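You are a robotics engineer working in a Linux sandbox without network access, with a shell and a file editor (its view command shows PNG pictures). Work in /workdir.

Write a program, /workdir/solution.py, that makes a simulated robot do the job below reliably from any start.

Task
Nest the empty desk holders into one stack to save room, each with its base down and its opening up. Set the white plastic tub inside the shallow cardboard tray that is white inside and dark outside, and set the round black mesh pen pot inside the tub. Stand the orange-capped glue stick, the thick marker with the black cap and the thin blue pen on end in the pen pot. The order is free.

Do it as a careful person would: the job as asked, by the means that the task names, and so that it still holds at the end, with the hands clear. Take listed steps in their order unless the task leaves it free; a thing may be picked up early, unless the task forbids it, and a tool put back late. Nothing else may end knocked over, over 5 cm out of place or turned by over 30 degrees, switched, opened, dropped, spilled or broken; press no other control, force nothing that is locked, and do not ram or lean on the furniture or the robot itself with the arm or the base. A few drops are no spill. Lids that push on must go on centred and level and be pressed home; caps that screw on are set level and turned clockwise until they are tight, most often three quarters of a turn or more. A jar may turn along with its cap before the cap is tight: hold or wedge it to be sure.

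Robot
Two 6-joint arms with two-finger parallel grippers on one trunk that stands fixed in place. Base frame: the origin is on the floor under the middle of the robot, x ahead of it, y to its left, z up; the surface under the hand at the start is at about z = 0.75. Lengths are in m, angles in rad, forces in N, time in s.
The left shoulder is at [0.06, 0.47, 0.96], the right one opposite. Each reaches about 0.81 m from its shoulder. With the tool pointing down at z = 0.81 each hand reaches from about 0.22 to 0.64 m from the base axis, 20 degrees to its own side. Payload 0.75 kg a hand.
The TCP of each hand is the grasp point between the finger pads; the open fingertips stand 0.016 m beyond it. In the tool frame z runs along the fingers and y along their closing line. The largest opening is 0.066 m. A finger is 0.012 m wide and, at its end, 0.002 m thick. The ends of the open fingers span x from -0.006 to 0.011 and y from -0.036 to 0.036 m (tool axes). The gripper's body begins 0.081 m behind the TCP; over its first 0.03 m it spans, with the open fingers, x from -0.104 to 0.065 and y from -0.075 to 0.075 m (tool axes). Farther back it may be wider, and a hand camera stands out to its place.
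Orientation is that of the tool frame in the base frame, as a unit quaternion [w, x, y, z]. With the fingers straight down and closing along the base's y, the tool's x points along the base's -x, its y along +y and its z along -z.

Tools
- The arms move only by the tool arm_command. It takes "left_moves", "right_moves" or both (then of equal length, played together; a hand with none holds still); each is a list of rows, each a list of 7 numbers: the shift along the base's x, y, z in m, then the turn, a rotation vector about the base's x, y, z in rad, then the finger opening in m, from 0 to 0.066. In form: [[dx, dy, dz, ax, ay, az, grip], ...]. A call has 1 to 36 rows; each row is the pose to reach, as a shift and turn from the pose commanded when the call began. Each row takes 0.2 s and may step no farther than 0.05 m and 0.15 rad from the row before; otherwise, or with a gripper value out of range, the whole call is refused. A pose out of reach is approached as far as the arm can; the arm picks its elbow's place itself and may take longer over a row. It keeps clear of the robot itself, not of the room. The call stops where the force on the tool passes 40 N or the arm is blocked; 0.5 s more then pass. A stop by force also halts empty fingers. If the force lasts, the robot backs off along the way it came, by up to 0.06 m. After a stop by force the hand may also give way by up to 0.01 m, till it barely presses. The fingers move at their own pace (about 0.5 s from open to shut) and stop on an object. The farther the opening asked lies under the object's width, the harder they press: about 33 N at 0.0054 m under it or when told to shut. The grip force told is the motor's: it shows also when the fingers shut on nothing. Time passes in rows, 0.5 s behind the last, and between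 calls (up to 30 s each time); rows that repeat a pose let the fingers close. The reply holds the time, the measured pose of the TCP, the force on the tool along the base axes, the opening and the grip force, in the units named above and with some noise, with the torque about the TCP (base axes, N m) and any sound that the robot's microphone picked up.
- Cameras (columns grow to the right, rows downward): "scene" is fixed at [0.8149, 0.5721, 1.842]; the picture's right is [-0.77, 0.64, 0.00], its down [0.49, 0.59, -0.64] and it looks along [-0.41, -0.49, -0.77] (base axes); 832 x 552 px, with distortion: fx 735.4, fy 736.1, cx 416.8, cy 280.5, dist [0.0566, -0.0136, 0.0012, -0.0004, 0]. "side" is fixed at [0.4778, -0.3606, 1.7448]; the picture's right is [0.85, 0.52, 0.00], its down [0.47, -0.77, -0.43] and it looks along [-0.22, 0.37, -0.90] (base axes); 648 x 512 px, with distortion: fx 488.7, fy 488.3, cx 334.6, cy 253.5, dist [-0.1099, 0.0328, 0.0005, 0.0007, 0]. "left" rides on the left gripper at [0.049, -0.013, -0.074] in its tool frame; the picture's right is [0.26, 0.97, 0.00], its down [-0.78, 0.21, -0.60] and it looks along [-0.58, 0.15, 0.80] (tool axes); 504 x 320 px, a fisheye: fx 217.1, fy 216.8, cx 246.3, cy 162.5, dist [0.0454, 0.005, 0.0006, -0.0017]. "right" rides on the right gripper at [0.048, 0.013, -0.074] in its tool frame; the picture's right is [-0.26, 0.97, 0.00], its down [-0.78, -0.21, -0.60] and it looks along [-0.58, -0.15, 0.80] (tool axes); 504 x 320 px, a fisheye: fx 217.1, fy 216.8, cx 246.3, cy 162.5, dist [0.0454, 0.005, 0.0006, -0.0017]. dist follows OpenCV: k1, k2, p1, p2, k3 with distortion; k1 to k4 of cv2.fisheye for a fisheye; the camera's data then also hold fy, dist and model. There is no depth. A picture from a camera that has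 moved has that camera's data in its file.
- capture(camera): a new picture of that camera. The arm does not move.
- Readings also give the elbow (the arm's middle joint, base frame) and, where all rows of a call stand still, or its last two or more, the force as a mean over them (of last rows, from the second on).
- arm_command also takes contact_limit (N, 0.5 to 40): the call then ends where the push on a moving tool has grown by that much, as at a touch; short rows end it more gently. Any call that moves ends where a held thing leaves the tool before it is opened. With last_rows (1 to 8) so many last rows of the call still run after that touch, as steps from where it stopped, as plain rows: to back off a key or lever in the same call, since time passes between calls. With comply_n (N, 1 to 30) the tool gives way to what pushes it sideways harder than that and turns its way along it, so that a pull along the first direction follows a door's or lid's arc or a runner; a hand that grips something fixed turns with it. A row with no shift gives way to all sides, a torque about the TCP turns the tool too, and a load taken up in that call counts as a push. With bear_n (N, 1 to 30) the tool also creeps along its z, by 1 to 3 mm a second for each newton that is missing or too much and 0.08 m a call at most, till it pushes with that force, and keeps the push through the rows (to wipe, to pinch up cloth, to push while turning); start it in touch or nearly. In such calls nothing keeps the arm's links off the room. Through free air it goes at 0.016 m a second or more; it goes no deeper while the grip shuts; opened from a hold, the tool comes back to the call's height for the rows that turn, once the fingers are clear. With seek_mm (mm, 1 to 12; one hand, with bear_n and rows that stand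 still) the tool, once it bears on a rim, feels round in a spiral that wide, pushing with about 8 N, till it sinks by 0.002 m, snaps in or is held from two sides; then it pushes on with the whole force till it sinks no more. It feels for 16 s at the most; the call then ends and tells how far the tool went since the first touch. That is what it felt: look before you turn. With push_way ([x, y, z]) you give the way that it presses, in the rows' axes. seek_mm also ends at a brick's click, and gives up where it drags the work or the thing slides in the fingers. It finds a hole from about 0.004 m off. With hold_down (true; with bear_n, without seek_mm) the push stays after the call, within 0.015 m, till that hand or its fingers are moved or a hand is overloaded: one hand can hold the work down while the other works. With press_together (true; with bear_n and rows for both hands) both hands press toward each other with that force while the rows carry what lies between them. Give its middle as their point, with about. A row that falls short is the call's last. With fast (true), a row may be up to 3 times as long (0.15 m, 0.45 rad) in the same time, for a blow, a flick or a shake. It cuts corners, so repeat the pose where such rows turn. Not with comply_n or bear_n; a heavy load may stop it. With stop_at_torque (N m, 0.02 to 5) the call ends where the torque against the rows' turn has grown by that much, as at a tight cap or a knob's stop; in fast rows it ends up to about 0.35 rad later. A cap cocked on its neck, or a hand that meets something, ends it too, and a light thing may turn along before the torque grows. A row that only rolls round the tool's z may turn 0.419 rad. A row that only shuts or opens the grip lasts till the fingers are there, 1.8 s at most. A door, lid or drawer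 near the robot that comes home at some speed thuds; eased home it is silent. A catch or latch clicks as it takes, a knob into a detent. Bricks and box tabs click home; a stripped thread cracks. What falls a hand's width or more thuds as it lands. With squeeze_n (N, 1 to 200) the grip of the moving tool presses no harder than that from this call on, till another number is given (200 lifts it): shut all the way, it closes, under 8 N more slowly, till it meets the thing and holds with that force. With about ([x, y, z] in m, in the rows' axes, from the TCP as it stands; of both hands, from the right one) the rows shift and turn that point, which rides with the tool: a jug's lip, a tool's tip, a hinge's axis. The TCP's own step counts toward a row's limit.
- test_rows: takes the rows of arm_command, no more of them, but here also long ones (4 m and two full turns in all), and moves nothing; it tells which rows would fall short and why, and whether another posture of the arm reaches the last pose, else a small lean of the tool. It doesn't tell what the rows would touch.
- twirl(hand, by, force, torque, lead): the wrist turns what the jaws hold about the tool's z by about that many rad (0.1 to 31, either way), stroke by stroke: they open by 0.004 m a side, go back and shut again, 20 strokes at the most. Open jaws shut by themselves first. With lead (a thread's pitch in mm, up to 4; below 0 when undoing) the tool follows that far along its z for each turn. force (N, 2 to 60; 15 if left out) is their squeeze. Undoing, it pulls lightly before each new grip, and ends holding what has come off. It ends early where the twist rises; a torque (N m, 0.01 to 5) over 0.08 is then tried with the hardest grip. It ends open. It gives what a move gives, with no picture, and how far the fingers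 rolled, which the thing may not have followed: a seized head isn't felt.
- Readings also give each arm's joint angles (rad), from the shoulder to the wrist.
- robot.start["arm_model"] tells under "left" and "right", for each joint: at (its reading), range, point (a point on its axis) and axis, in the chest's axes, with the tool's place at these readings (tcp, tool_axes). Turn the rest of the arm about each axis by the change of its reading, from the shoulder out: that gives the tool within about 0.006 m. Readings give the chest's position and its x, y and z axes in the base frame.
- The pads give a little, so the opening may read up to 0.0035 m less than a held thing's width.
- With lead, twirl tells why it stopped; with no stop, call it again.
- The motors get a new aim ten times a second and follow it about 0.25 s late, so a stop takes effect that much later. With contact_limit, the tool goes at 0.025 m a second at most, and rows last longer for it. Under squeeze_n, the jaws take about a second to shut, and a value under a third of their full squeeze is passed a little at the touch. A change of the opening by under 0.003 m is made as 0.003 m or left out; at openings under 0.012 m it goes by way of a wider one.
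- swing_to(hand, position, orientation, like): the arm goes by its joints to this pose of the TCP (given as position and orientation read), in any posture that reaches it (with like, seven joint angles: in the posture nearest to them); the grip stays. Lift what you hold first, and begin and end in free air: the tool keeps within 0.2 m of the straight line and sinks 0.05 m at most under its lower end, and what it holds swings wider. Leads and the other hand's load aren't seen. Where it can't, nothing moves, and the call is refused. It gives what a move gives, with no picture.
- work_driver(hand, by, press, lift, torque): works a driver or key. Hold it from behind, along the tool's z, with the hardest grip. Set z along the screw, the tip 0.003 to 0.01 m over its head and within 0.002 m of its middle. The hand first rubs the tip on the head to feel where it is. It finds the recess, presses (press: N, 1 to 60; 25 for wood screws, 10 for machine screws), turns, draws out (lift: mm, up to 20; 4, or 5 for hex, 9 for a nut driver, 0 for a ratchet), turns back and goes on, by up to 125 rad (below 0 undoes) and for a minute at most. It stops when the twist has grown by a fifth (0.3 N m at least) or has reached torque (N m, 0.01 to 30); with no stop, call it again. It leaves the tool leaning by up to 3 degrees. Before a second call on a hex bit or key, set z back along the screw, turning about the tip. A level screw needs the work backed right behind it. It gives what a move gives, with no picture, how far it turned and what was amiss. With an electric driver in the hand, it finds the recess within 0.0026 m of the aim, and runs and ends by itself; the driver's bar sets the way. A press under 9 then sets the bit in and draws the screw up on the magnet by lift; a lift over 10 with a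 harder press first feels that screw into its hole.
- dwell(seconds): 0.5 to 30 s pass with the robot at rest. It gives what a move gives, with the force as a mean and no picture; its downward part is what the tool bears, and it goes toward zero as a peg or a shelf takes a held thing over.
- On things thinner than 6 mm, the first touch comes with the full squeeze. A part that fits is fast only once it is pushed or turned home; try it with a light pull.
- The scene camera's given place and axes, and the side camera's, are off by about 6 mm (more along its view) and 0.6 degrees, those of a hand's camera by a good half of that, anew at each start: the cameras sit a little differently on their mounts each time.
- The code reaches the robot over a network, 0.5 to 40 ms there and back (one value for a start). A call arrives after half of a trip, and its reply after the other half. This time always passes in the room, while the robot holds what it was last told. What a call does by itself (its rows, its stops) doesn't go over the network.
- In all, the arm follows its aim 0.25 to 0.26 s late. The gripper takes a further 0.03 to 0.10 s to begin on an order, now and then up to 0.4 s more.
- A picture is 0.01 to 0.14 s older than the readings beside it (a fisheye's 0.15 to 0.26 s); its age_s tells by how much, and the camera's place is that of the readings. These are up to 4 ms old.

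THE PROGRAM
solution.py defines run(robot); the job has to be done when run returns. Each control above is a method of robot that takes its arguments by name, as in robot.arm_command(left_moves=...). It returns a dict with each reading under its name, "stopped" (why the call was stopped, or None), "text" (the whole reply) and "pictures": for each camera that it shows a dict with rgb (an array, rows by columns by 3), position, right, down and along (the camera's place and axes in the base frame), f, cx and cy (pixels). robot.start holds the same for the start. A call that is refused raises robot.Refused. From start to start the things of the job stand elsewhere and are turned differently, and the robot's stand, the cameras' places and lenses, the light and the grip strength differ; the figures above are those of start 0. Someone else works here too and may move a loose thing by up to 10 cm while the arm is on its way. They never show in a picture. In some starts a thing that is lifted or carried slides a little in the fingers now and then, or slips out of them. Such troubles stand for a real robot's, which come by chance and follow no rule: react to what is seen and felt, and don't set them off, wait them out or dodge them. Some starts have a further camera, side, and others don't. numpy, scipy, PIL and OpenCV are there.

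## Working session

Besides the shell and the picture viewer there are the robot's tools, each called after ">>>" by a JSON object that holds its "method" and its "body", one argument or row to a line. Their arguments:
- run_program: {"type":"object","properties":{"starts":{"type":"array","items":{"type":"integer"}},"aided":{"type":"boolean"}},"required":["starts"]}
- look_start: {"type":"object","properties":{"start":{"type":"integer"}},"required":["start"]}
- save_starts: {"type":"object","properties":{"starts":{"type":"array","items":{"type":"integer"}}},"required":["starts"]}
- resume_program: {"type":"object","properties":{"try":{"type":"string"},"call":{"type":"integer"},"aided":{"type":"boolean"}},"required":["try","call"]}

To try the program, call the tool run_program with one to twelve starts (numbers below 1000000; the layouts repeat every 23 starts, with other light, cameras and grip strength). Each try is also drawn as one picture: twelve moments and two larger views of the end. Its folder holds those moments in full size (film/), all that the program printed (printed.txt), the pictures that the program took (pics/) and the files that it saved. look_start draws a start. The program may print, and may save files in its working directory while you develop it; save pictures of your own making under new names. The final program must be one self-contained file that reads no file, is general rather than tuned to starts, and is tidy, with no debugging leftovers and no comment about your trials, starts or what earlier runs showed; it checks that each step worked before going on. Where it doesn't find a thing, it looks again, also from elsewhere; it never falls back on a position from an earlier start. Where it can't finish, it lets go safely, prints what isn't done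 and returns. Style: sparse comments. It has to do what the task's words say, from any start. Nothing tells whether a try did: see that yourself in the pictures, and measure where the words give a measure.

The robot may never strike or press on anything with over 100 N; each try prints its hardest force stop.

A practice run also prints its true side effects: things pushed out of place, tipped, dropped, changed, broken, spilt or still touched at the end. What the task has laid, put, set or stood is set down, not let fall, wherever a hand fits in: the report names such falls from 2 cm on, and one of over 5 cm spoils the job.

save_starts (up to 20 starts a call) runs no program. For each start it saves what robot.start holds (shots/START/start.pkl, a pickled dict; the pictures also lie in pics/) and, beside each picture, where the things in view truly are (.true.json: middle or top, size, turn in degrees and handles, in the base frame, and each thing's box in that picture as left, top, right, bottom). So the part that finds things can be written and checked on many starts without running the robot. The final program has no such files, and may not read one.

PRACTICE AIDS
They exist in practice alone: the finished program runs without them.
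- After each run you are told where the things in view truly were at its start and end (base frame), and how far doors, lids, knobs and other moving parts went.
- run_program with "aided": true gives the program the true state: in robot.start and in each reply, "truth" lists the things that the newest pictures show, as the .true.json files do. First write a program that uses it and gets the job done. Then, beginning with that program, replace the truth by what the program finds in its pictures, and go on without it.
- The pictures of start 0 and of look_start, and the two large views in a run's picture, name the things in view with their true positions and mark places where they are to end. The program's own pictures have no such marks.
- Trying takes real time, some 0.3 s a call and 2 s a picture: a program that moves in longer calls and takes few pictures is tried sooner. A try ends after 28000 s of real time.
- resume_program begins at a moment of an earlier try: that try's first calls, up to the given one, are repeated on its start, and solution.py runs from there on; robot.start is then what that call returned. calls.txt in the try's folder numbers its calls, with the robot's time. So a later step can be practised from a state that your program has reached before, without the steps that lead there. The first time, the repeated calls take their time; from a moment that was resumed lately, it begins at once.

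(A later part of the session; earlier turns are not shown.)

```bash
cd /workdir/dev; cat src/d_plan.py src/e_view.py
```

```text
ROLLS = (0, np.pi)


def backed(T, length):
    """The pose from which the fingers come down to T without a move along their closing line."""
    return shifted(T, length * unit(UP - T[2, 1] * T[:3, 1]))


def squeeze_cost(gap, wanted):
    return 10 * max(1 - gap / wanted, 0) ** 2 if gap > wanted / 6 else np.inf


def change_cost(former, T):
    return 0 if former is None else min(80 * distance(former, T), 2.5)


def ball_gap(A, B):
    return (norm(A[:, None, :3] - B[:, :3], axis=-1) - A[:, None, 3] - B[:, 3]).min()


def cheapest(options, extra_cost):
    """The option, a tuple that begins with its cost, that is best when the dearer-to-reckon rest is added."""
    best = None
    for cost, *option in sorted(options, key=lambda option: option[0]):
        if best and cost >= best[0]:
            break
        cost += extra_cost(*option, (best[0] if best else np.inf) - cost)
        if cost < (best[0] if best else np.inf):
            best = cost, *option
    return best


class Planner:
    def __init__(self, desk, arms):
        self.desk, self.arms = desk, arms
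        self.misses = []

    def nearest_arm(self, point):
        return min(self.arms, key=lambda arm: norm(point - arm.shoulder))

    def hand_cost(self, T, opening, thing=None, held=False):
        """Cost of the hand's nearness to all but what the fingers take, at T and on the way down to it."""
        fingers, body = (apply(T, part) for part in hand_skin(opening))
        cost = squeeze_cost(body[:, 2].min() - TABLE, 0.02) + squeeze_cost(fingers[:, 2].min() - TABLE + 0.012, 0.006)
        for points, skip, wanted in ((fingers, [thing], 0.012), (body, [thing] * held, 0.025)):
            points = points[points[:, 2] < TABLE + 0.17]
            if len(points):
                column = points + np.array([0, 0.012, 0.03])[:, None, None] * (backed(T, 1) - T)[:3, 3]
                cost += squeeze_cost(self.desk.gap(column, skip).min(), wanted)
        return cost

    def grasps(self, thing):
        """Yields (kind, cost, TCP pose, opening).

        Grasps of one kind leave the same ways into the holder; those of no kind only serve to move a thing aside.
        """
        if isinstance(thing, Bin):
            return self.rim_grasps(thing)
        stout = thing is self.desk.glue and thing.standing
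        return itertools.chain(self.top_grasps(thing) if stout else [],
                               [] if stout and not self.desk.propped(thing) else self.side_grasps(thing))

    @staticmethod
    def rim_grasps(thing):
        tipped = thing.round and thing.pose[2, 2] < 0.95
        for k, turn, tilt, roll in itertools.product(range(16) if thing.round else (4, 12), (1, -1),
                                                     rad(range(0, 73 if tipped else 37, 12)), ROLLS):
            out = flat(k * np.pi / 8)
            bank = rot_vec(thing.bank * np.cross(UP, out))
            # Flat fingers slanted across a curved wall only hold it near their tips.
            depth = max(0.01 - 0.013 * tilt * thing.round, 0.002)
            point = out * (thing.half[1] - thing.lip / 2) + thing.height * UP - depth * bank[:, 2]
            T = thing.pose @ frame(bank @ tool(k * np.pi / 8 + turn * np.pi / 2, tilt, roll), point)
            cost = tilt + 3 * tilt ** 2 + roll / 8
            yield (0 if thing.round else k, turn, tilt, roll), cost, T, 0.046
            if tipped:
                yield None, cost + 2 + 3 * thing.returns, T, 0.046

    @staticmethod
    def top_grasps(rod):
        up = rod.pose[:3, 2] * np.sign(rod.pose[2, 2])
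        top = frame(rot_vec(np.cross(UP, up)), rod.pose[:3, 3] + (rod.length / 2 - 0.002) * up)
        for heading, tilt, roll, opening in itertools.product(np.arange(16) * np.pi / 8, rad([0, 12, 24, 36]), ROLLS,
                                                              (0.056, 0.036)):
            yield (tilt, roll), tilt + roll / 8 + 60 * (0.056 - opening), top @ frame(tool(heading, tilt, roll)), opening

    @staticmethod
    def side_grasps(rod):
        holds = [(True, rod.length / 2 - rod.stub, tilt) for tilt in rad([21, 28, 35, 42])]
        holds += [(False, back, tilt) for back in (-0.025, 0, 0.025, 0.045) for tilt in rad([0, 18, 36])
                  if back < rod.length / 2 - rod.stub]
        steep = np.arcsin(min(abs(rod.pose[2, 2]), 1))
        banks = np.linspace(-1, 1, 5 if steep < 0.2 else 15) * min(35 * rod.radius + 2 * steep, 2.9)
        for end, (direct, back, tilt), roll, bank, slack in itertools.product((1, -1), holds, ROLLS, banks, (0.022, 0.012)):
            along, opening = end * rod.pose[:3, 2], 2 * rod.radius + slack
            R = rot_vec(bank * along) @ tool(bearing(along), tilt + steep * np.sign(along[2]), roll)
            point, outward = rod.pose[:3, 3] - back * along, unit(np.cross(R[:, 1], along))
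            outward *= -np.sign(outward @ R[:, 2])
            fingers = hand_skin(opening)[0] @ R.T
            off_desk = (TABLE + 0.001 - point[2] - fingers[:, 2].min()) / max(outward[2], 0.3)
            point += outward * max(off_desk, -(fingers @ outward).min() - max(rod.radius, 0.008))
            cost = roll / 3 + 12 * R[2, 1] ** 2 + 150 * (0.022 - slack)
            cost += 4 * abs(tilt - rad(35)) if direct else 5.5 + 3 * rod.returns + tilt + 20 * abs(back)
            yield (end, tilt, roll) if direct else None, cost, frame(R, point), opening

    @staticmethod
    def upright(hold):
        """The turn of a held stick that stands with its gripped end up and the fingers pointing along x."""
        up = hold[:3, 2] * (1 if hold[:3, 2] @ hold[:3, 3] < 0 else -1)
        ahead = unit(UP - up[2] * up) if abs(up[2]) < 0.99 else unit(np.cross(up, [0, 1, 0]))
        return np.array([ahead, np.cross(up, ahead), up]) @ hold[:3, :3]

    def seats(self, arm, thing, hold):
        """Yields (cost, pose) for the held thing in the holder where it belongs."""
        desk, holder = self.desk, thing.holder.pose
        if isinstance(thing, Bin):
            spots = lattice(np.linspace(-0.04, 0.04, 5), np.linspace(-1, 1, 5) * (0.01 if thing.round else 0.03),
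                            [thing.holder.floor])
            later = [self.nearest_arm(rod.pose[:3, 3]) for rod in desk.rods if rod.pose is not None]
            for spot, turn in itertools.product(spots, rad(range(0, 360, 15 if thing.round else 180))):
                T = frame(rot_z(bearing(holder[:3, 0]) + turn), apply(holder, spot))
                stretch = max(norm(T[:2, 3] - user.shoulder[:2]) for user in later + [arm])
                yield abs(spot) @ (7, 60 if thing.round else 20, 0) + 40 * max(stretch - 0.6, 0), T
            return
        floor = holder[:3, 3] + thing.holder.floor * UP
        stout = thing is desk.glue
        radii = (0.01, 0.014) if stout else (0.007, 0.014, 0.021)
        spots = [r * flat(a) for r in radii for a in np.arange(16) * np.pi / 8]
        headings = bearing(floor - arm.shoulder) + rad(np.arange(-60, 61, 15))
        for heading, lean in itertools.product(headings, [0] if stout else rad([0, 6, 12])):
            R = rot_z(heading) @ rot_y(lean)
            poses = [frame(R @ self.upright(hold), floor + spot + R[:, 2] * thing.length / 2) for spot in spots]
            gaps = desk.gap(np.array([apply(T, thing.skin) for T in poses]), [thing]).min(1)
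            for gap, spot, T in zip(gaps, spots, poses):
                cost = squeeze_cost(gap, 0.012) + 2 * lean + 300 * (radii[-1] - norm(spot)) * stout
                if cost < np.inf:
                    yield cost, T

    def rests(self, arm, thing, hold):
        """Yields (cost, pose) for the held thing on the open desk; a lying stick is in line with the arm."""
        if not thing.round:
            yield 0, thing.home
            return
        ways = [] if thing in self.desk.rods[1:] else [(turn, 0) for turn in rad(range(0, 360, 30))]
        if isinstance(thing, Rod):
            ways += [(turn, np.pi / 2) for turn in rad([-20, 0, 20, 160, 180, 200])]
        beside = self.desk.tray.pose[1, 3] + arm.side * np.array([0.22, 0.26, 0.3])
        for spot, (turn, pitch) in itertools.product(lattice((0.38, 0.43, 0.48), beside, [0]), ways):
            R = rot_z(bearing(spot - arm.shoulder) + turn) @ rot_y(pitch)
            T = self.desk.settled(thing, frame(R @ self.upright(hold) if isinstance(thing, Rod) else R, spot))
            skin = apply(T, thing.skin[::3])
            lane = np.vstack([skin, skin + 0.04 * unit(arm.shoulder - spot) * (1, 1, 0)])
            cost = squeeze_cost(self.desk.gap(lane, [thing]).min(), 0.06) + 6 * abs(spot[0] - 0.43)
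            yield cost + pitch * abs(np.sin(turn)), T

    def rise(self, thing):
        """How far above its seat a thing is clear of its holder and of what stands in it."""
        tops = [other.top for other in (thing.holder, *self.desk.contents(thing.holder)) if other is not thing]
        return max(tops) - thing.holder.pose[2, 3] + (0.04 if thing is self.desk.tub else 0.028)

    def release(self, thing):
        if isinstance(thing, Rod):
            return 2 * thing.radius + 0.009
        return 0.05 if thing is self.desk.tub else 0.026

    def best_seat(self, arm, thing, hold, former=None, aside=False):
        """(cost, TCP pose) of the best way to set the held thing down, or None."""
        options, rise = [], (0.04 if aside else self.rise(thing)) * UP
        for cost, seat in (self.rests if aside else self.seats)(arm, thing, hold):
            T = seat @ inv(hold)
            q, above = arm.ik(T), arm.ik(shifted(T, rise))
            if q is not None and above is not None and abs(q - above).max() < 1.2:
                cost += arm.strain(q) + arm.strain(above) / 2 + 0.25 * norm(above - arm.q) * bool(arm.load)
                options.append((cost + change_cost(former, T), T))
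        options = sorted(options, key=lambda option: option[0])[:150]
        return cheapest(options, lambda T, _: self.hand_cost(T, self.release(thing), thing, True))

    def best_grasp(self, arm, thing, former=None):
        """(cost, kind, TCP pose, opening) of the best grasp that also lets the thing be set down, or None."""
        options, onward = [], {}
        for kind, cost, T, opening in self.grasps(thing):
            q, above = arm.ik(T), arm.ik(backed(T, 0.06))
            if q is not None and above is not None and abs(q - above).max() < 1.2 and abs(T[2, 1]) < 0.75:
                cost += arm.strain(q) + arm.strain(above) / 2 + 0.1 * abs(q[5]) + change_cost(former, T)
                cost += 2 * sum(distance(miss, T) < 0.015 for miss in self.misses)
                options.append((cost, kind, T, opening))

        def extra_cost(kind, T, opening, budget):
            cost = self.hand_cost(T, opening, thing)
            if cost < budget and (kind is None or kind not in onward):
                onward[kind] = self.best_seat(arm, thing, inv(T) @ thing.pose, aside=kind is None)
            if cost >= budget or not onward[kind]:
                return np.inf
            return cost + onward[kind][0] + 0.15 * abs(arm.ik(T) - arm.ik(onward[kind][1])).max()

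        return cheapest(options, extra_cost)

    def vantage(self, arm, target, away, dislike, busy):
        """A pose with a free view of the target, clear of the other arm in its busy postures."""
        taken = np.vstack([arm.other.balls(q) for q in busy])
        options = []
        for turn, slant, far in itertools.product(rad(range(-90, 91, 15)), rad([10, 25, 40, 55]), (1, 1.2, 1.45)):
            heading = bearing(target - arm.shoulder) + turn
            T = arm.eye_on(target, heading, slant, far * away)
            q, sight = arm.ik(T), tool(heading, slant)[:, 2]
            if q is not None:
                beam = np.c_[target - np.linspace(0.08, far * away, 8)[:, None] * sight, np.zeros(8)]
                cost = arm.strain(q) + 3 * far + dislike(sight) + 0.2 * norm(q - arm.q)
                cost += 3 * squeeze_cost(ball_gap(arm.balls(q), taken), 0.06) + squeeze_cost(ball_gap(beam, taken), 0.03) / 4
                options.append((cost, T))
        best = cheapest(options, lambda T, _: self.hand_cost(shifted(T, -0.025 * UP), OPEN))

    def path_gap(self, arm, path):
        skin = np.vstack([*hand_skin(arm.opening), *([apply(arm.hold, arm.load.skin)] if arm.load else [])])
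        points = np.vstack([apply(arm.fk(q), skin) for q in path])
        gap = ball_gap(np.vstack([arm.balls(q) for q in path]), arm.other.balls(arm.other.q)) + 0.01
        points = points[points[:, 2] < TABLE + 0.2]
        if len(points):
            gap = min(gap, self.desk.gap(points, [arm.load]).min(), points[:, 2].min() - TABLE)
        return gap

    def lift(self, arm):
        """A short way up for a thing just gripped, away from what it stands against."""
        T, skin = arm.pose, apply(arm.load.pose, arm.load.skin)
        steps = [0.04 * UP] + [0.04 * UP + 0.01 * flat(a) for a in rad(range(0, 360, 45))]
        steps = [step for step in steps if arm.ik(shifted(T, step)) is not None] or steps
        return shifted(T, max(steps, key=lambda step: min(self.desk.gap(skin + step / 2, [arm.load]).min(), 0.008)))

    def route(self, arm, goal):
        """A joint path to the pose that keeps the hand and its load in free air, or None."""
        start, end, best = arm.pose, arm.ik(goal), (0.004, None)
        if end is None:
            return None
        wanted = 0.8 * np.clip(self.path_gap(arm, [end]), 0.006, 0.03)
        tight = max(0.03 - self.path_gap(arm, [arm.q]), 0)
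        high = [q for q in (arm.ik(frame(tool(bearing(p - arm.shoulder)), (*p[:2], 1.1))) for p in
                            (start[:3, 3], goal[:3, 3], arm.shoulder + (0.25, 0, 0))) if q is not None]
        for via, lift in itertools.product([None, *high], (0, 0.02, 0.05, 0.09, 0.14)):
            top = max(start[2, 3], goal[2, 3]) + lift
            for first, last in ((top - start[2, 3], top - goal[2, 3]), (top - start[2, 3], 0), (lift, lift)):
                A, B = shifted(start, first * UP), shifted(goal, last * UP)
                up, down, over = arm.line(start, A) if first else [arm.q], arm.line(B, goal), arm.ik(B)
                if up is None or down is None or over is None:
                    continue
                ways = [arm.line(A, B), arm.sweep(up[-1], over)]
                for across in ways if via is None else [arm.sweep(up[-1], via) + arm.sweep(via, over)]:
                    if across and abs(across[0] - up[-1]).max() < 0.4:
                        path = up + across + down
                        gap = min(self.path_gap(arm, up) + tight, self.path_gap(arm, across + down))
                        if gap >= wanted:
                            return path
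                        best = max(best, (gap, path), key=lambda option: option[0])
        return best[1]


def soft(x):
    return x / np.sqrt(1 + x * x)


def blurred(image, sigma):
    return cv2.GaussianBlur(image, (0, 0), sigma)


def nudged(T, change):
    return frame(rot_vec(change[:3]) @ T[:3, :3], T[:3, 3] + change[3:])


def twists(R, p):
    """Twists about the base's origin for turns about, then shifts along, the axes R at p."""
    return np.block([[R, np.zeros((3, 3))], [np.cross(p, R.T).T, R]])


class View:
    """A picture from a hand camera; its pose follows the arm's calibration."""

    def __init__(self, picture, arm):
        self.arm, self.read = arm, arm.read.copy()
        self.focal = np.float32([picture["f"], picture["fy"]])
        self.centre = np.float32([picture["cx"], picture["cy"]])
        self.bend = [float(k) for k in picture["dist"][:4]]
        u, _, v = np.linalg.svd(np.array([picture["right"], picture["down"], picture["along"]]).T)
        self.in_tool = inv(arm.fk(self.read)) @ frame(u @ v, picture["position"])
        self.slack = np.eye(4)
        self.place()
        rgb = blurred(np.float32(picture["rgb"]), 0.7)
        self.image = np.dstack([rgb, self.clear(rgb.shape[:2])])

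    def place(self):
        self.pose = self.arm.fk(self.read + self.arm.offset) @ self.in_tool @ self.arm.mount @ self.slack

    def pixel(self, local):
        off_axis = np.hypot(local[..., 0], local[..., 1]) + 1e-9
        t = np.minimum(np.arctan2(off_axis, local[..., 2]), 1.6)
        k, s = self.bend, t * t
        scale = t * (1 + s * (k[0] + s * (k[1] + s * (k[2] + s * k[3])))) / off_axis
        return local[..., :2] * scale[..., None] * self.focal + self.centre

    def project(self, points):
        return self.pixel(apply(inv(self.pose), points))

    def sample(self, uv):
        uv = np.float32(uv)
        count = uv.size // 2
        padded = np.resize(uv, (count // 1024 + 1, 1024, 2))
        return cv2.remap(self.image, padded, None, cv2.INTER_LINEAR).reshape(-1, 4)[:count].reshape(*uv.shape[:-1], 4)

    def clear(self, shape):
        """1 where the picture shows the room, 0 on the fingers, the other arm and the lens's rim."""
        hidden = np.zeros(shape, np.uint8)
        for side in (1, -1):
            rings = []
            for depth in np.linspace(0.002, 0.086, 13):
                half, thick = 0.007 + 0.29 * depth, min(0.002 + 0.32 * depth, 0.026)
                ring = lattice(0.002 + np.linspace(-half, half, 9),
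                               side * (self.arm.width / 2 + np.linspace(0, thick, 4)), [0.016 - depth])
                rings.append(self.pixel(apply(inv(self.in_tool), ring)))
            for pair in zip(rings, rings[1:]):
                cv2.fillConvexPoly(hidden, cv2.convexHull(np.int32(np.vstack(pair))), 1)
        for *centre, radius in self.arm.other.balls(self.arm.other.q):
            sight = centre - self.pose[:3, 3]
            across = unit(np.cross(sight, self.pose[:3, 0]))
            loop = rounded_loop(radius, radius, radius, 0, 0.02)[0][:, :2] @ [across, unit(np.cross(sight, across))]
            if sight @ self.pose[:3, 2] > 0:
                cv2.fillConvexPoly(hidden, cv2.convexHull(np.int32(self.project(centre + loop))), 1)
        hidden = cv2.dilate(hidden, cv2.getStructuringElement(cv2.MORPH_ELLIPSE, (11, 11)))
        rows, columns = np.indices(shape)
        return np.float32((hidden == 0) & (np.hypot(columns - self.centre[0], rows - self.centre[1]) < 244))

    def cover(self, points):
        """Leaves out the part of the picture that these points span."""
        hull = cv2.convexHull(np.int32(self.project(points)))
        self.image[..., 3] = cv2.fillConvexPoly(self.image[..., 3].copy(), hull, 0)

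    def probe(self, pieces, R, p):
        """For poses R, p: the pieces' places and cross directions in the camera's frame and the picture.

        Their weights come last; a piece seen end on counts for little.
        """
        R = np.float32(self.pose[:3, :3].T @ R).transpose(0, 2, 1)
        points = pieces["point"] @ R + np.float32((p - self.pose[:3, 3]) @ self.pose[:3, :3])[:, None]
        axes, away = pieces["axis"] @ R, norm(points, axis=-1, keepdims=True)
        rays = points / away
        cosine = (axes * rays).sum(-1, keepdims=True)
        normals = unit(np.where(pieces["bulge"][:, None] > 0, axes - cosine * rays, np.cross(axes, rays)))
        points = points + normals * cosine * pieces["bulge"][:, None]
        size = away / self.focal[0]
        uv = self.pixel(points)
        weights = pieces["weight"] / pieces["weight"].sum() * np.minimum(8 * (1 - cosine[..., 0] ** 2), 1)
        return points, normals, size, uv, self.pixel(points + normals * size) - uv, weights

    def contrast(self, pieces, uv, step, size, blur, level=None):
        """How well each piece shows at uv, from -1 to 1, and whether it lies in the clear."""
        radius, span = pieces["radius"][:, None] / size, np.maximum(blur / size, 1.3)
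        strip = pieces["radius"] > 0
        inner, outer = np.where(strip[:, None], np.maximum(radius - span, 0), -span), radius + span
        colours = self.sample(np.stack([uv + step * at for at in (-inner, -outer, inner, outer)]))
        clear = colours[..., 3].min(0) > 0.99
        colours = colours[..., :3]
        level = colours.mean(0) + 12 if level is None else level
        a, b = (colours[0] - colours[1]) / level, (colours[2] - colours[3]) / level
        one, two = (soft(np.einsum("...c,...c", d, pieces["tint"])) for d in (a, b))
        both = (one + two) / 4 + np.minimum(one, two) / 2
        any_colour = soft(np.sqrt(np.maximum(np.einsum("...c,...c", a, b), 0) / 3) * pieces["loose"])
        return np.where(strip, np.maximum(both, any_colour), one), clear

    def score(self, pieces, R, p, blur):
        """Evidence for each pose: near 1 for a plain full view, 0 for no view, below 0 for a miss."""
        scores, chunk = np.zeros(len(p)), 60000 // len(pieces)
        for k in range(0, len(p), chunk):
            _, _, size, uv, step, weights = self.probe(pieces, R[k:k + chunk], p[k:k + chunk])
            shown, clear = self.contrast(pieces, uv, step, size, blur)
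            scores[k:k + chunk] = ((shown - 0.25) * clear * weights).sum(1)
        return scores / 0.7

    def match(self, thing, T, reach, bins):
        """Looks for each piece within reach of where pose T puts it.

        Gives points on the thing, the normals of the planes through the lens in which they were seen,
        their weights, and the share of the outline that is in view.
        """
        pieces = thing.edges
        points, normals, size, uv, step, weights = (a[0] for a in self.probe(pieces, T[None, :3, :3], T[None, :3, 3]))
        shares = np.linspace(-1, 1, 25)[:, None, None]
        shifts = shares * (reach / size + 1.5)
        level = self.sample(uv + step * shifts[::3] * 1.5)[..., :3].mean(0) + 12
        # Averaging along each piece keeps the wires of a mesh from passing for it.
        beside = np.linspace(-2, 2, 3)[:, None, None, None] * unit(step[:, ::-1] * (1, -1))
        shown, clear = self.contrast(pieces, uv + step * shifts + beside, step, size, 0, level)
        shown, clear = shown.mean(0) * clear[1], clear[1]
        best = (shown * (1 - 0.25 * shares[..., 0] ** 2)).argmax(0)
        k, each = best.clip(1, 23), np.arange(len(pieces))
        before, peak, after = shown[k - 1, each], shown[k, each], shown[k + 1, each]
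        fine = np.clip((before - after) / np.minimum(before - 2 * peak + after, -1e-6) / 2, -1, 1)
        seen = points + normals * ((k + fine - 12)[:, None] / 12 * (reach + 1.5 * size))
        world = apply(self.pose, points)
        visible = clear[10:15].all(0)
        for other in bins:
            if other is not thing:
                visible &= ~other.hides(world, self.pose[:3, 3])
        planes = unit(normals - unit(seen) * (normals * unit(seen)).sum(1, keepdims=True))
        found = np.clip(2 * peak - 0.4, 0, 1) * visible * (best == k)
        return apply(inv(T), world), planes, found * weights, visible @ weights
```

```bash
cd /workdir/dev; cat src/f_sight.py
```

```text
ARM_DOUBT = np.r_[rad([1, 1.2, 1, 2, 2, 2, 0.35, 0.35, 0.35]), [0.003] * 3]
VIEW_DOUBT = np.r_[rad([0.25] * 3), [0.0012] * 3]


def spread(T, degrees, millimetres, about=None):
    """Columns are the likely errors of pose T: turns about and shifts along the base's axes or a frame's."""
    about = frame(p=T[:3, 3]) if about is None else about
    return twists(about[:3, :3], about[:3, 3] - T[:3, 3]) * np.r_[rad(degrees), np.array(millimetres) / 1000]


def changed(T, changes):
    return Rotation.from_rotvec(changes[:, :3]).as_matrix() @ T[:3, :3], T[:3, 3] + changes[:, 3:]


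def resting_poses(thing, lying, area):
    """Turns and places that cover an area of the desk, with their spacing."""
    low, high = np.array(area)
    if lying:
        along, across, turns = 0.014, min(0.8 * thing.radius, 0.007), np.arange(0, 360, min(1300 * thing.radius, 12))
    elif thing.round:
        along, across, turns = *[0.006 if isinstance(thing, Rod) else 0.003] * 2, [0]
    else:
        along, across, turns = 0.02, 0.02, np.arange(0, 180, 9)
    height = thing.radius if lying else thing.length / 2 if isinstance(thing, Rod) else 0
    size = norm(high - low) / 2
    grid = lattice(np.arange(-size, size, along), np.arange(-size, size, across), [0])
    R, p = [], []
    for turn in rad(turns):
        points = grid @ rot_z(turn).T + (*(low + high) / 2, TABLE + height + 0.002)
        p.append(points[((points[:, :2] > low) & (points[:, :2] < high)).all(1)])
        R.append(np.broadcast_to(rot_z(turn) @ rot_y(lying * np.pi / 2), (len(p[-1]), 3, 3)))
    return np.concatenate(R), np.concatenate(p), across


class Sight:
    """One running estimate of both arms' errors and of where the things are."""

    def __init__(self, desk, arms):
        self.desk, self.arms = desk, arms
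        for arm in arms:
            arm.offset, arm.mount = np.zeros(6), np.eye(4)
        self.slots = {arm: slice(12 * k, 12 * k + 12) for k, arm in enumerate(arms)}
        self.slots.update({thing: slice(24 + 6 * k, 30 + 6 * k) for k, thing in enumerate(desk.things)})
        self.posterior = np.diag(np.r_[ARM_DOUBT, ARM_DOUBT, np.ones(36)] ** 2)
        self.random = np.random.default_rng(0)
        self.begin([])

    def begin(self, views):
        """Takes up new pictures; what the earlier ones told becomes the prior."""
        self.views, self.seen, self.prior = views, [], self.posterior.copy()
        self.drift = np.zeros(len(self.prior) + 6 * len(views))

    def assume(self, thing, T, doubt):
        """Replaces what was known of a thing's pose."""
        thing.pose, slot = T, self.slots[thing]
        for cov in (self.prior, self.posterior):
            cov[slot, :] = cov[:, slot] = 0
            cov[slot, slot] = doubt @ doubt.T
        self.drift[slot] = 0

    def polish(self, thing, T, doubt, views=None):
        """(score, pose) of the best pose within about this doubt of T."""
        best, total = None, np.zeros(6)
        for scale in (1, 0.6, 0.35, 0.2, 0.1):
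            draws = total + self.random.normal(size=(160, 6)) * scale
            draws[0] = total
            R, p = changed(T, draws @ doubt.T)
            blur = 0.5 * scale * norm(doubt[3:], axis=0).max()
            scores = sum(np.maximum(view.score(thing.edges, R, p, blur), 0) for view in views or self.views)
            k = (scores - 0.004 * (draws ** 2).sum(1)).argmax()
            best, total = (scores[k], frame(R[k], p[k])), draws[k]
        return best

    def search(self, thing, R, p, spacing, count=5):
        """The likeliest few distinct poses among many."""
        for pieces, keep in ((thing.edges[1::4], 3000), (thing.edges, 300)):
            scores = np.zeros(len(p))
            for view in self.views:
                near = np.flatnonzero(view.sample(view.project(p))[:, 3] > (0.5 if isinstance(thing, Rod) else -1))
                scores[near] += np.maximum(view.score(pieces, R[near], p[near], 0.8 * spacing), 0) ** 2
            order = np.argsort(-scores)[:keep]
            R, p = R[order], p[order]
        found = []
        for T in map(frame, R, p):
            if len(found) < count and all(norm(T[:3, 3] - F[:3, 3]) > 0.03 or abs(T - F).max() > 0.5 for F in found):
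                found.append(T)
        return found

    def fit(self, things, reaches, hints=None):
        """Adjusts arms and things to the outlines in the pictures; hints say where a view shows a thing."""
        size, count, bins = len(self.drift), len(self.prior), self.desk.bins()
        prior = np.diag(np.r_[np.zeros(count), np.tile(VIEW_DOUBT, len(self.views)) ** -2.0])
        prior[:count, :count] = inv(self.prior)
        for reach in reaches:
            pairs = hints or {(view, thing): thing.pose for view in self.views for thing in things}
            matches = [(view, thing, *view.match(thing, T, reach, bins)[:3]) for (view, thing), T in pairs.items()]
            for _ in range(3):
                H, b = prior.copy(), -prior @ self.drift
                for view, thing, points, planes, weights in matches:
                    if weights.sum() < 0.12:
                        continue
                    points, planes = apply(thing.pose, points), planes @ view.pose[:3, :3].T
                    rays = points - view.pose[:3, 3]
                    pull = planes * view.focal[0] / norm(rays, axis=1, keepdims=True)
                    errors, A = (pull * rays).sum(1), np.c_[np.cross(points, pull), pull]
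                    tolerance = (8 if hints else 0.8) + 0.3 * reach * norm(pull, axis=1)
                    weights = weights * (4 if thing is self.desk.tray else 12) / (1 + (errors / tolerance) ** 2)
                    B, own = np.zeros((6, size)), count + 6 * self.views.index(view)
                    B[:, self.slots[thing]] = twists(np.eye(3), thing.pose[:3, 3])
                    B[:, own:own + 6] = -twists(view.pose[:3, :3], view.pose[:3, 3])
                    B[:, self.slots[view.arm]] = np.c_[-view.arm.hinges(view.read + view.arm.offset), B[:, own:own + 6]]
                    H += B.T @ (A.T * weights @ A) @ B
                    b -= B.T @ (A.T @ (weights * errors))
                self.shift(np.linalg.solve(H, b))
            hints = None
        self.posterior = inv(H)[:count, :count]

    def shift(self, step):
        self.drift += step
        for arm in self.arms:
            change = step[self.slots[arm]]
            arm.offset = arm.offset + change[:6]
            arm.mount = arm.mount @ nudged(np.eye(4), change[6:])
        for thing in self.desk.things:
            if thing.pose is not None:
                thing.pose = nudged(thing.pose, step[self.slots[thing]])
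        for view, change in zip(self.views, step[len(self.prior):].reshape(-1, 6)):
            view.slack = view.slack @ nudged(np.eye(4), change)
            view.place()

    def support(self, thing):
        """How much of the outline is found where it should be and how much is in view, summed over the views."""
        matches = [view.match(thing, thing.pose, 0.001, self.desk.bins()) for view in self.views]
        return sum(match[2].sum() for match in matches), sum(match[3] for match in matches)

    def evidence(self, thing, bar=0.4):
        found, visible = self.support(thing)
        return found - bar * visible - 0.06

    def confirm(self, thing, options, handicap=0.0):
        """Fits each (pose, doubt) on trial and adopts the best, if the pictures bear it out; early ones are favoured."""
        others, reaches = [other for other in self.seen if other is not thing], (0.005, 0.0025, 0.001)
        pose, prior, posterior, drift = thing.pose, self.prior.copy(), self.posterior.copy(), self.drift.copy()
        best, bar = (0, None), 0.25 if thing.potted else 0.4
        for rank, option in enumerate(options):
            self.assume(thing, *option)
            self.fit(others + [thing], reaches)
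            merit = self.evidence(thing, bar) * (1 if rank else 1.15) - min(rank, 2) * handicap
            best = max(best, (merit, option), key=lambda trial: trial[0])
            self.shift(drift - self.drift)
            thing.pose, self.prior, self.posterior = pose, prior.copy(), posterior.copy()
        if best[1]:
            self.assume(thing, *best[1])
            self.seen = others + [thing]
            self.fit(self.seen, reaches)
        thing.sure = bool(best[1])
        return thing.sure

    def anchor(self, areas):
        """Finds big things while the arms' errors are still unknown, and learns these errors from them."""
        hints = {}
        for thing, area in areas.items():
            options = []
            for T in self.search(thing, *resting_poses(thing, False, area), count=6):
                seen = {view: self.polish(thing, T, spread(T, (1.5, 1.5, 3), (15, 15, 6)), [view]) for view in self.views}
                options.append((sum(score ** 2 for score, _ in seen.values()), T, seen))
            _, T, seen = max(options, key=lambda option: option[0])
            self.assume(thing, shifted(T, -0.002 * UP), spread(T, (0.7, 0.7, 30), (50, 50, 1)))
            hints.update({(view, thing): pose for view, (score, pose) in seen.items() if score > 0.25})
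        self.fit(list(areas), (0.004, 0.008, 0.004, 0.002), hints)
        self.seen = [thing for thing in areas if self.evidence(thing) > 0]
        for thing in areas:
            thing.sure = thing in self.seen

    def resting(self, thing, area, postures, guess=None):
        """Likely (pose, doubt) of a thing that rests in an area, lying or not as the postures say."""
        guesses = [] if guess is None else [guess]
        poses = [T for lying in postures for T in self.search(thing, *resting_poses(thing, lying, area))]
        scored = []
        for T in (self.desk.settled(thing, T) for T in guesses + poses):
            turn = 0 if thing.round and abs(T[2, 2]) > 0.7 else 4
            scored.append(self.polish(thing, T, spread(T, (0, 0, turn), (5, 5, 0) if thing.round else (9, 9, 0))))
        scored.sort(key=lambda option: -option[0])
        poses = guesses + [T for score, T in scored[:3] if score > scored[0][0] / 2]
        return [(T, spread(T, (0.7, 0.7, 5), (10, 10, 1))) for T in (self.desk.settled(thing, T) for T in poses)]

    def toppled(self, thing, area):
        """Likely (pose, doubt) of a fallen thing that lies on or against the wall of a holder."""
        relief, spacing = self.desk.relief(thing), 0.007 if thing.round else 0.02
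        grid, skin = lattice(*[np.arange(low, high, spacing) for low, high in zip(*area)]), thing.skin
        turns = Rotation.random(700, 0)
        if not thing.round:
            turns = Rotation.from_rotvec(0.2 * turns.as_rotvec()) * Rotation.from_matrix(thing.pose[:3, :3])
        R, p = [], []
        for turn in turns.as_matrix():
            points = (skin @ turn.T)[::len(skin) // 50]
            cells = np.int32((grid[:, None] + points[:, :2]) / CELL + 400)
            heights = (relief[cells[..., 0], cells[..., 1]] - points[:, 2]).max(1)
            raised = heights + points[:, 2].min() - TABLE
            p.append(np.c_[grid, heights][(raised > 0.001) & (raised < 0.06)])
            R.append(np.broadcast_to(turn, (len(p[-1]), 3, 3)))
        found = self.search(thing, np.concatenate(R), np.concatenate(p), spacing, count=6)
        scored = [self.polish(thing, T, spread(T, (6, 6, 6), [1000 * spacing] * 3)) for T in found]
        return [(T, spread(T, (4, 4, 4), (6, 6, 6))) for _, T in sorted(scored, key=lambda option: -option[0])[:2]]

    def leaning(self, rod):
        """Likely (pose, doubt) of a stick that stands in the pot."""
        pot, count = rod.holder, 30000
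        feet, tops = (np.minimum(1.3 * np.sqrt(self.random.random((count, 1))), 1) * (pot.radius - pot.lip - rod.radius)
                      * unit(self.random.normal(size=(count, 3)) * (1, 1, 0)) for _ in range(2))
        axes = unit(tops - feet + (pot.height - pot.floor) * UP)
        R = Rotation.from_rotvec(unit(np.cross(UP, axes)) * np.arccos(axes[:, 2:])).as_matrix()
        p = pot.pose[:3, 3] + feet + pot.floor * UP + axes * rod.length / 2
        poses = [rod.pose] * rod.placed
        for turn in [0, np.pi] if not poses else [np.pi * (rod.pose[2, 2] < 0)]:
            found = self.search(rod, R @ rot_y(turn), p, 0.003, count=2)
            poses += [self.polish(rod, T, spread(T, (2, 2, 0), (2, 2, 1)))[1] for T in found]
        return [(T, spread(T, (3, 3, 1), (3, 3, 1.5))) for T in poses]

    def glimpse(self, rod):
        """Whether the stick's colour shows in the pot from two sides; mesh and neighbours may hide its outline."""
        points = apply(rod.holder.pose, lattice(*[np.linspace(-0.028, 0.028, 15)] * 2, np.linspace(0.01, 0.095, 20)))
        colours = np.stack([view.sample(view.project(points)) for view in self.views])
        hues = colours[..., :3] @ rod.hue / (colours[..., :3].mean(-1) + 12)
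        shown = (hues - np.median(hues, 1, keepdims=True) > 0.33) & (colours[..., 3] > 0.99)
        return (shown.sum(0) >= 2).sum() >= 3

    def gripped(self, arm):
        """Likely (pose, doubt) of a load, which may have turned or slid between the pads."""
        thing, rod = arm.load, isinstance(arm.load, Rod)
        near = spread(thing.pose, (1.5, 7, 1.5) if rod else (5, 6, 2), (5, 1, 5), arm.pose)
        wide = spread(thing.pose, (2, 18, 2) if rod else (7, 12, 2), (8 if thing.round else 35, 1, 8), arm.pose)
        found = self.search(thing, *changed(thing.pose, self.random.normal(size=(6000, 6)) @ wide.T), 0.004, count=1)
        return [(T, near) for T in (thing.pose, self.polish(thing, thing.pose, near)[1],
                                    self.polish(thing, found[0], near / 2)[1])]

    def clutter(self, area, step=0.003):
        """Rows of x, y, top of tall things, found where the pictures agree with each other above the desk."""
        heights = TABLE + np.arange(0, 0.125, 0.008)
        axes = [np.arange(low, high, step) for low, high in zip(*area)]
        cells = np.float32(np.roll(np.stack(np.meshgrid(heights, *axes, indexing="ij"), -1), -1, -1))
        views = [view for view in self.views if view.arm.side * np.mean(area, 0)[1] > 0]
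        pixels = [np.float32(view.project(cells)) for view in views]
        for view, thing in itertools.product(views, self.desk.bins()):
            view.cover(apply(thing.pose, thing.skin * (1.06, 1.1, 1.05)))
        agreement, sights = np.zeros(cells.shape[:3]), np.zeros((len(views), *cells.shape[:3]), bool)
        for k, layer in enumerate(cells):
            details = []
            for view, uv, seen in zip(views, pixels, sights):
                colours, eye = view.sample(uv[k]), view.pose[:3, 3]
                seen[k] = (colours[..., 3] > 0.99) & (norm(layer[..., :2] - eye[:2], axis=-1) < 1.1 * (eye[2] - TABLE))
                mask, tone = np.float32(seen[k]), np.log(colours[..., :3] + 15)
                mean = blurred(tone * mask[..., None], 3) / (blurred(mask, 3)[..., None] + 1e-6)
                details.append(soft(5 * (tone - mean)) * mask[..., None])
            count, own = sights[:, k].sum(0), np.square(details).sum((0, 3))
            shared = np.square(np.sum(details, 0)).sum(-1) - own
            agreement[k] = blurred(shared, 1.6) / blurred(own * np.maximum(count - 1, 0) + 0.04 * count ** 2 + 1.5, 1.6)
        wins = np.zeros(agreement.shape)
        for view, uv, seen in zip(views, pixels, sights):
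            best, at = np.zeros(view.image.shape[:2]), tuple(np.int32(uv[seen] + 0.5).T[::-1])
            np.maximum.at(best, at, agreement[seen])
            wins[seen] += agreement[seen] > cv2.dilate(best, np.ones((3, 3)))[at] - 0.06
        agreement *= wins >= np.maximum(0.7 * sights.sum(0), 3)
        tops = np.take_along_axis(cells, agreement.argmax(0)[None, ..., None], 0)[0]
        self.desk.clutter = np.zeros((0, 3))
        tall = (agreement.max(0) > 0.45) & (tops[..., 2] > TABLE + 0.044) & (self.desk.gap(tops) > 0.02)
        count, labels = cv2.connectedComponents(cv2.morphologyEx(np.uint8(tall), cv2.MORPH_OPEN, np.ones((3, 3))))
        blobs = [labels == k for k in range(1, count) if agreement[:, labels == k].max() > 0.75]
        self.desk.clutter = np.array([np.median(tops[blob], 0) + 0.01 * UP for blob in blobs]).reshape(-1, 3)
```

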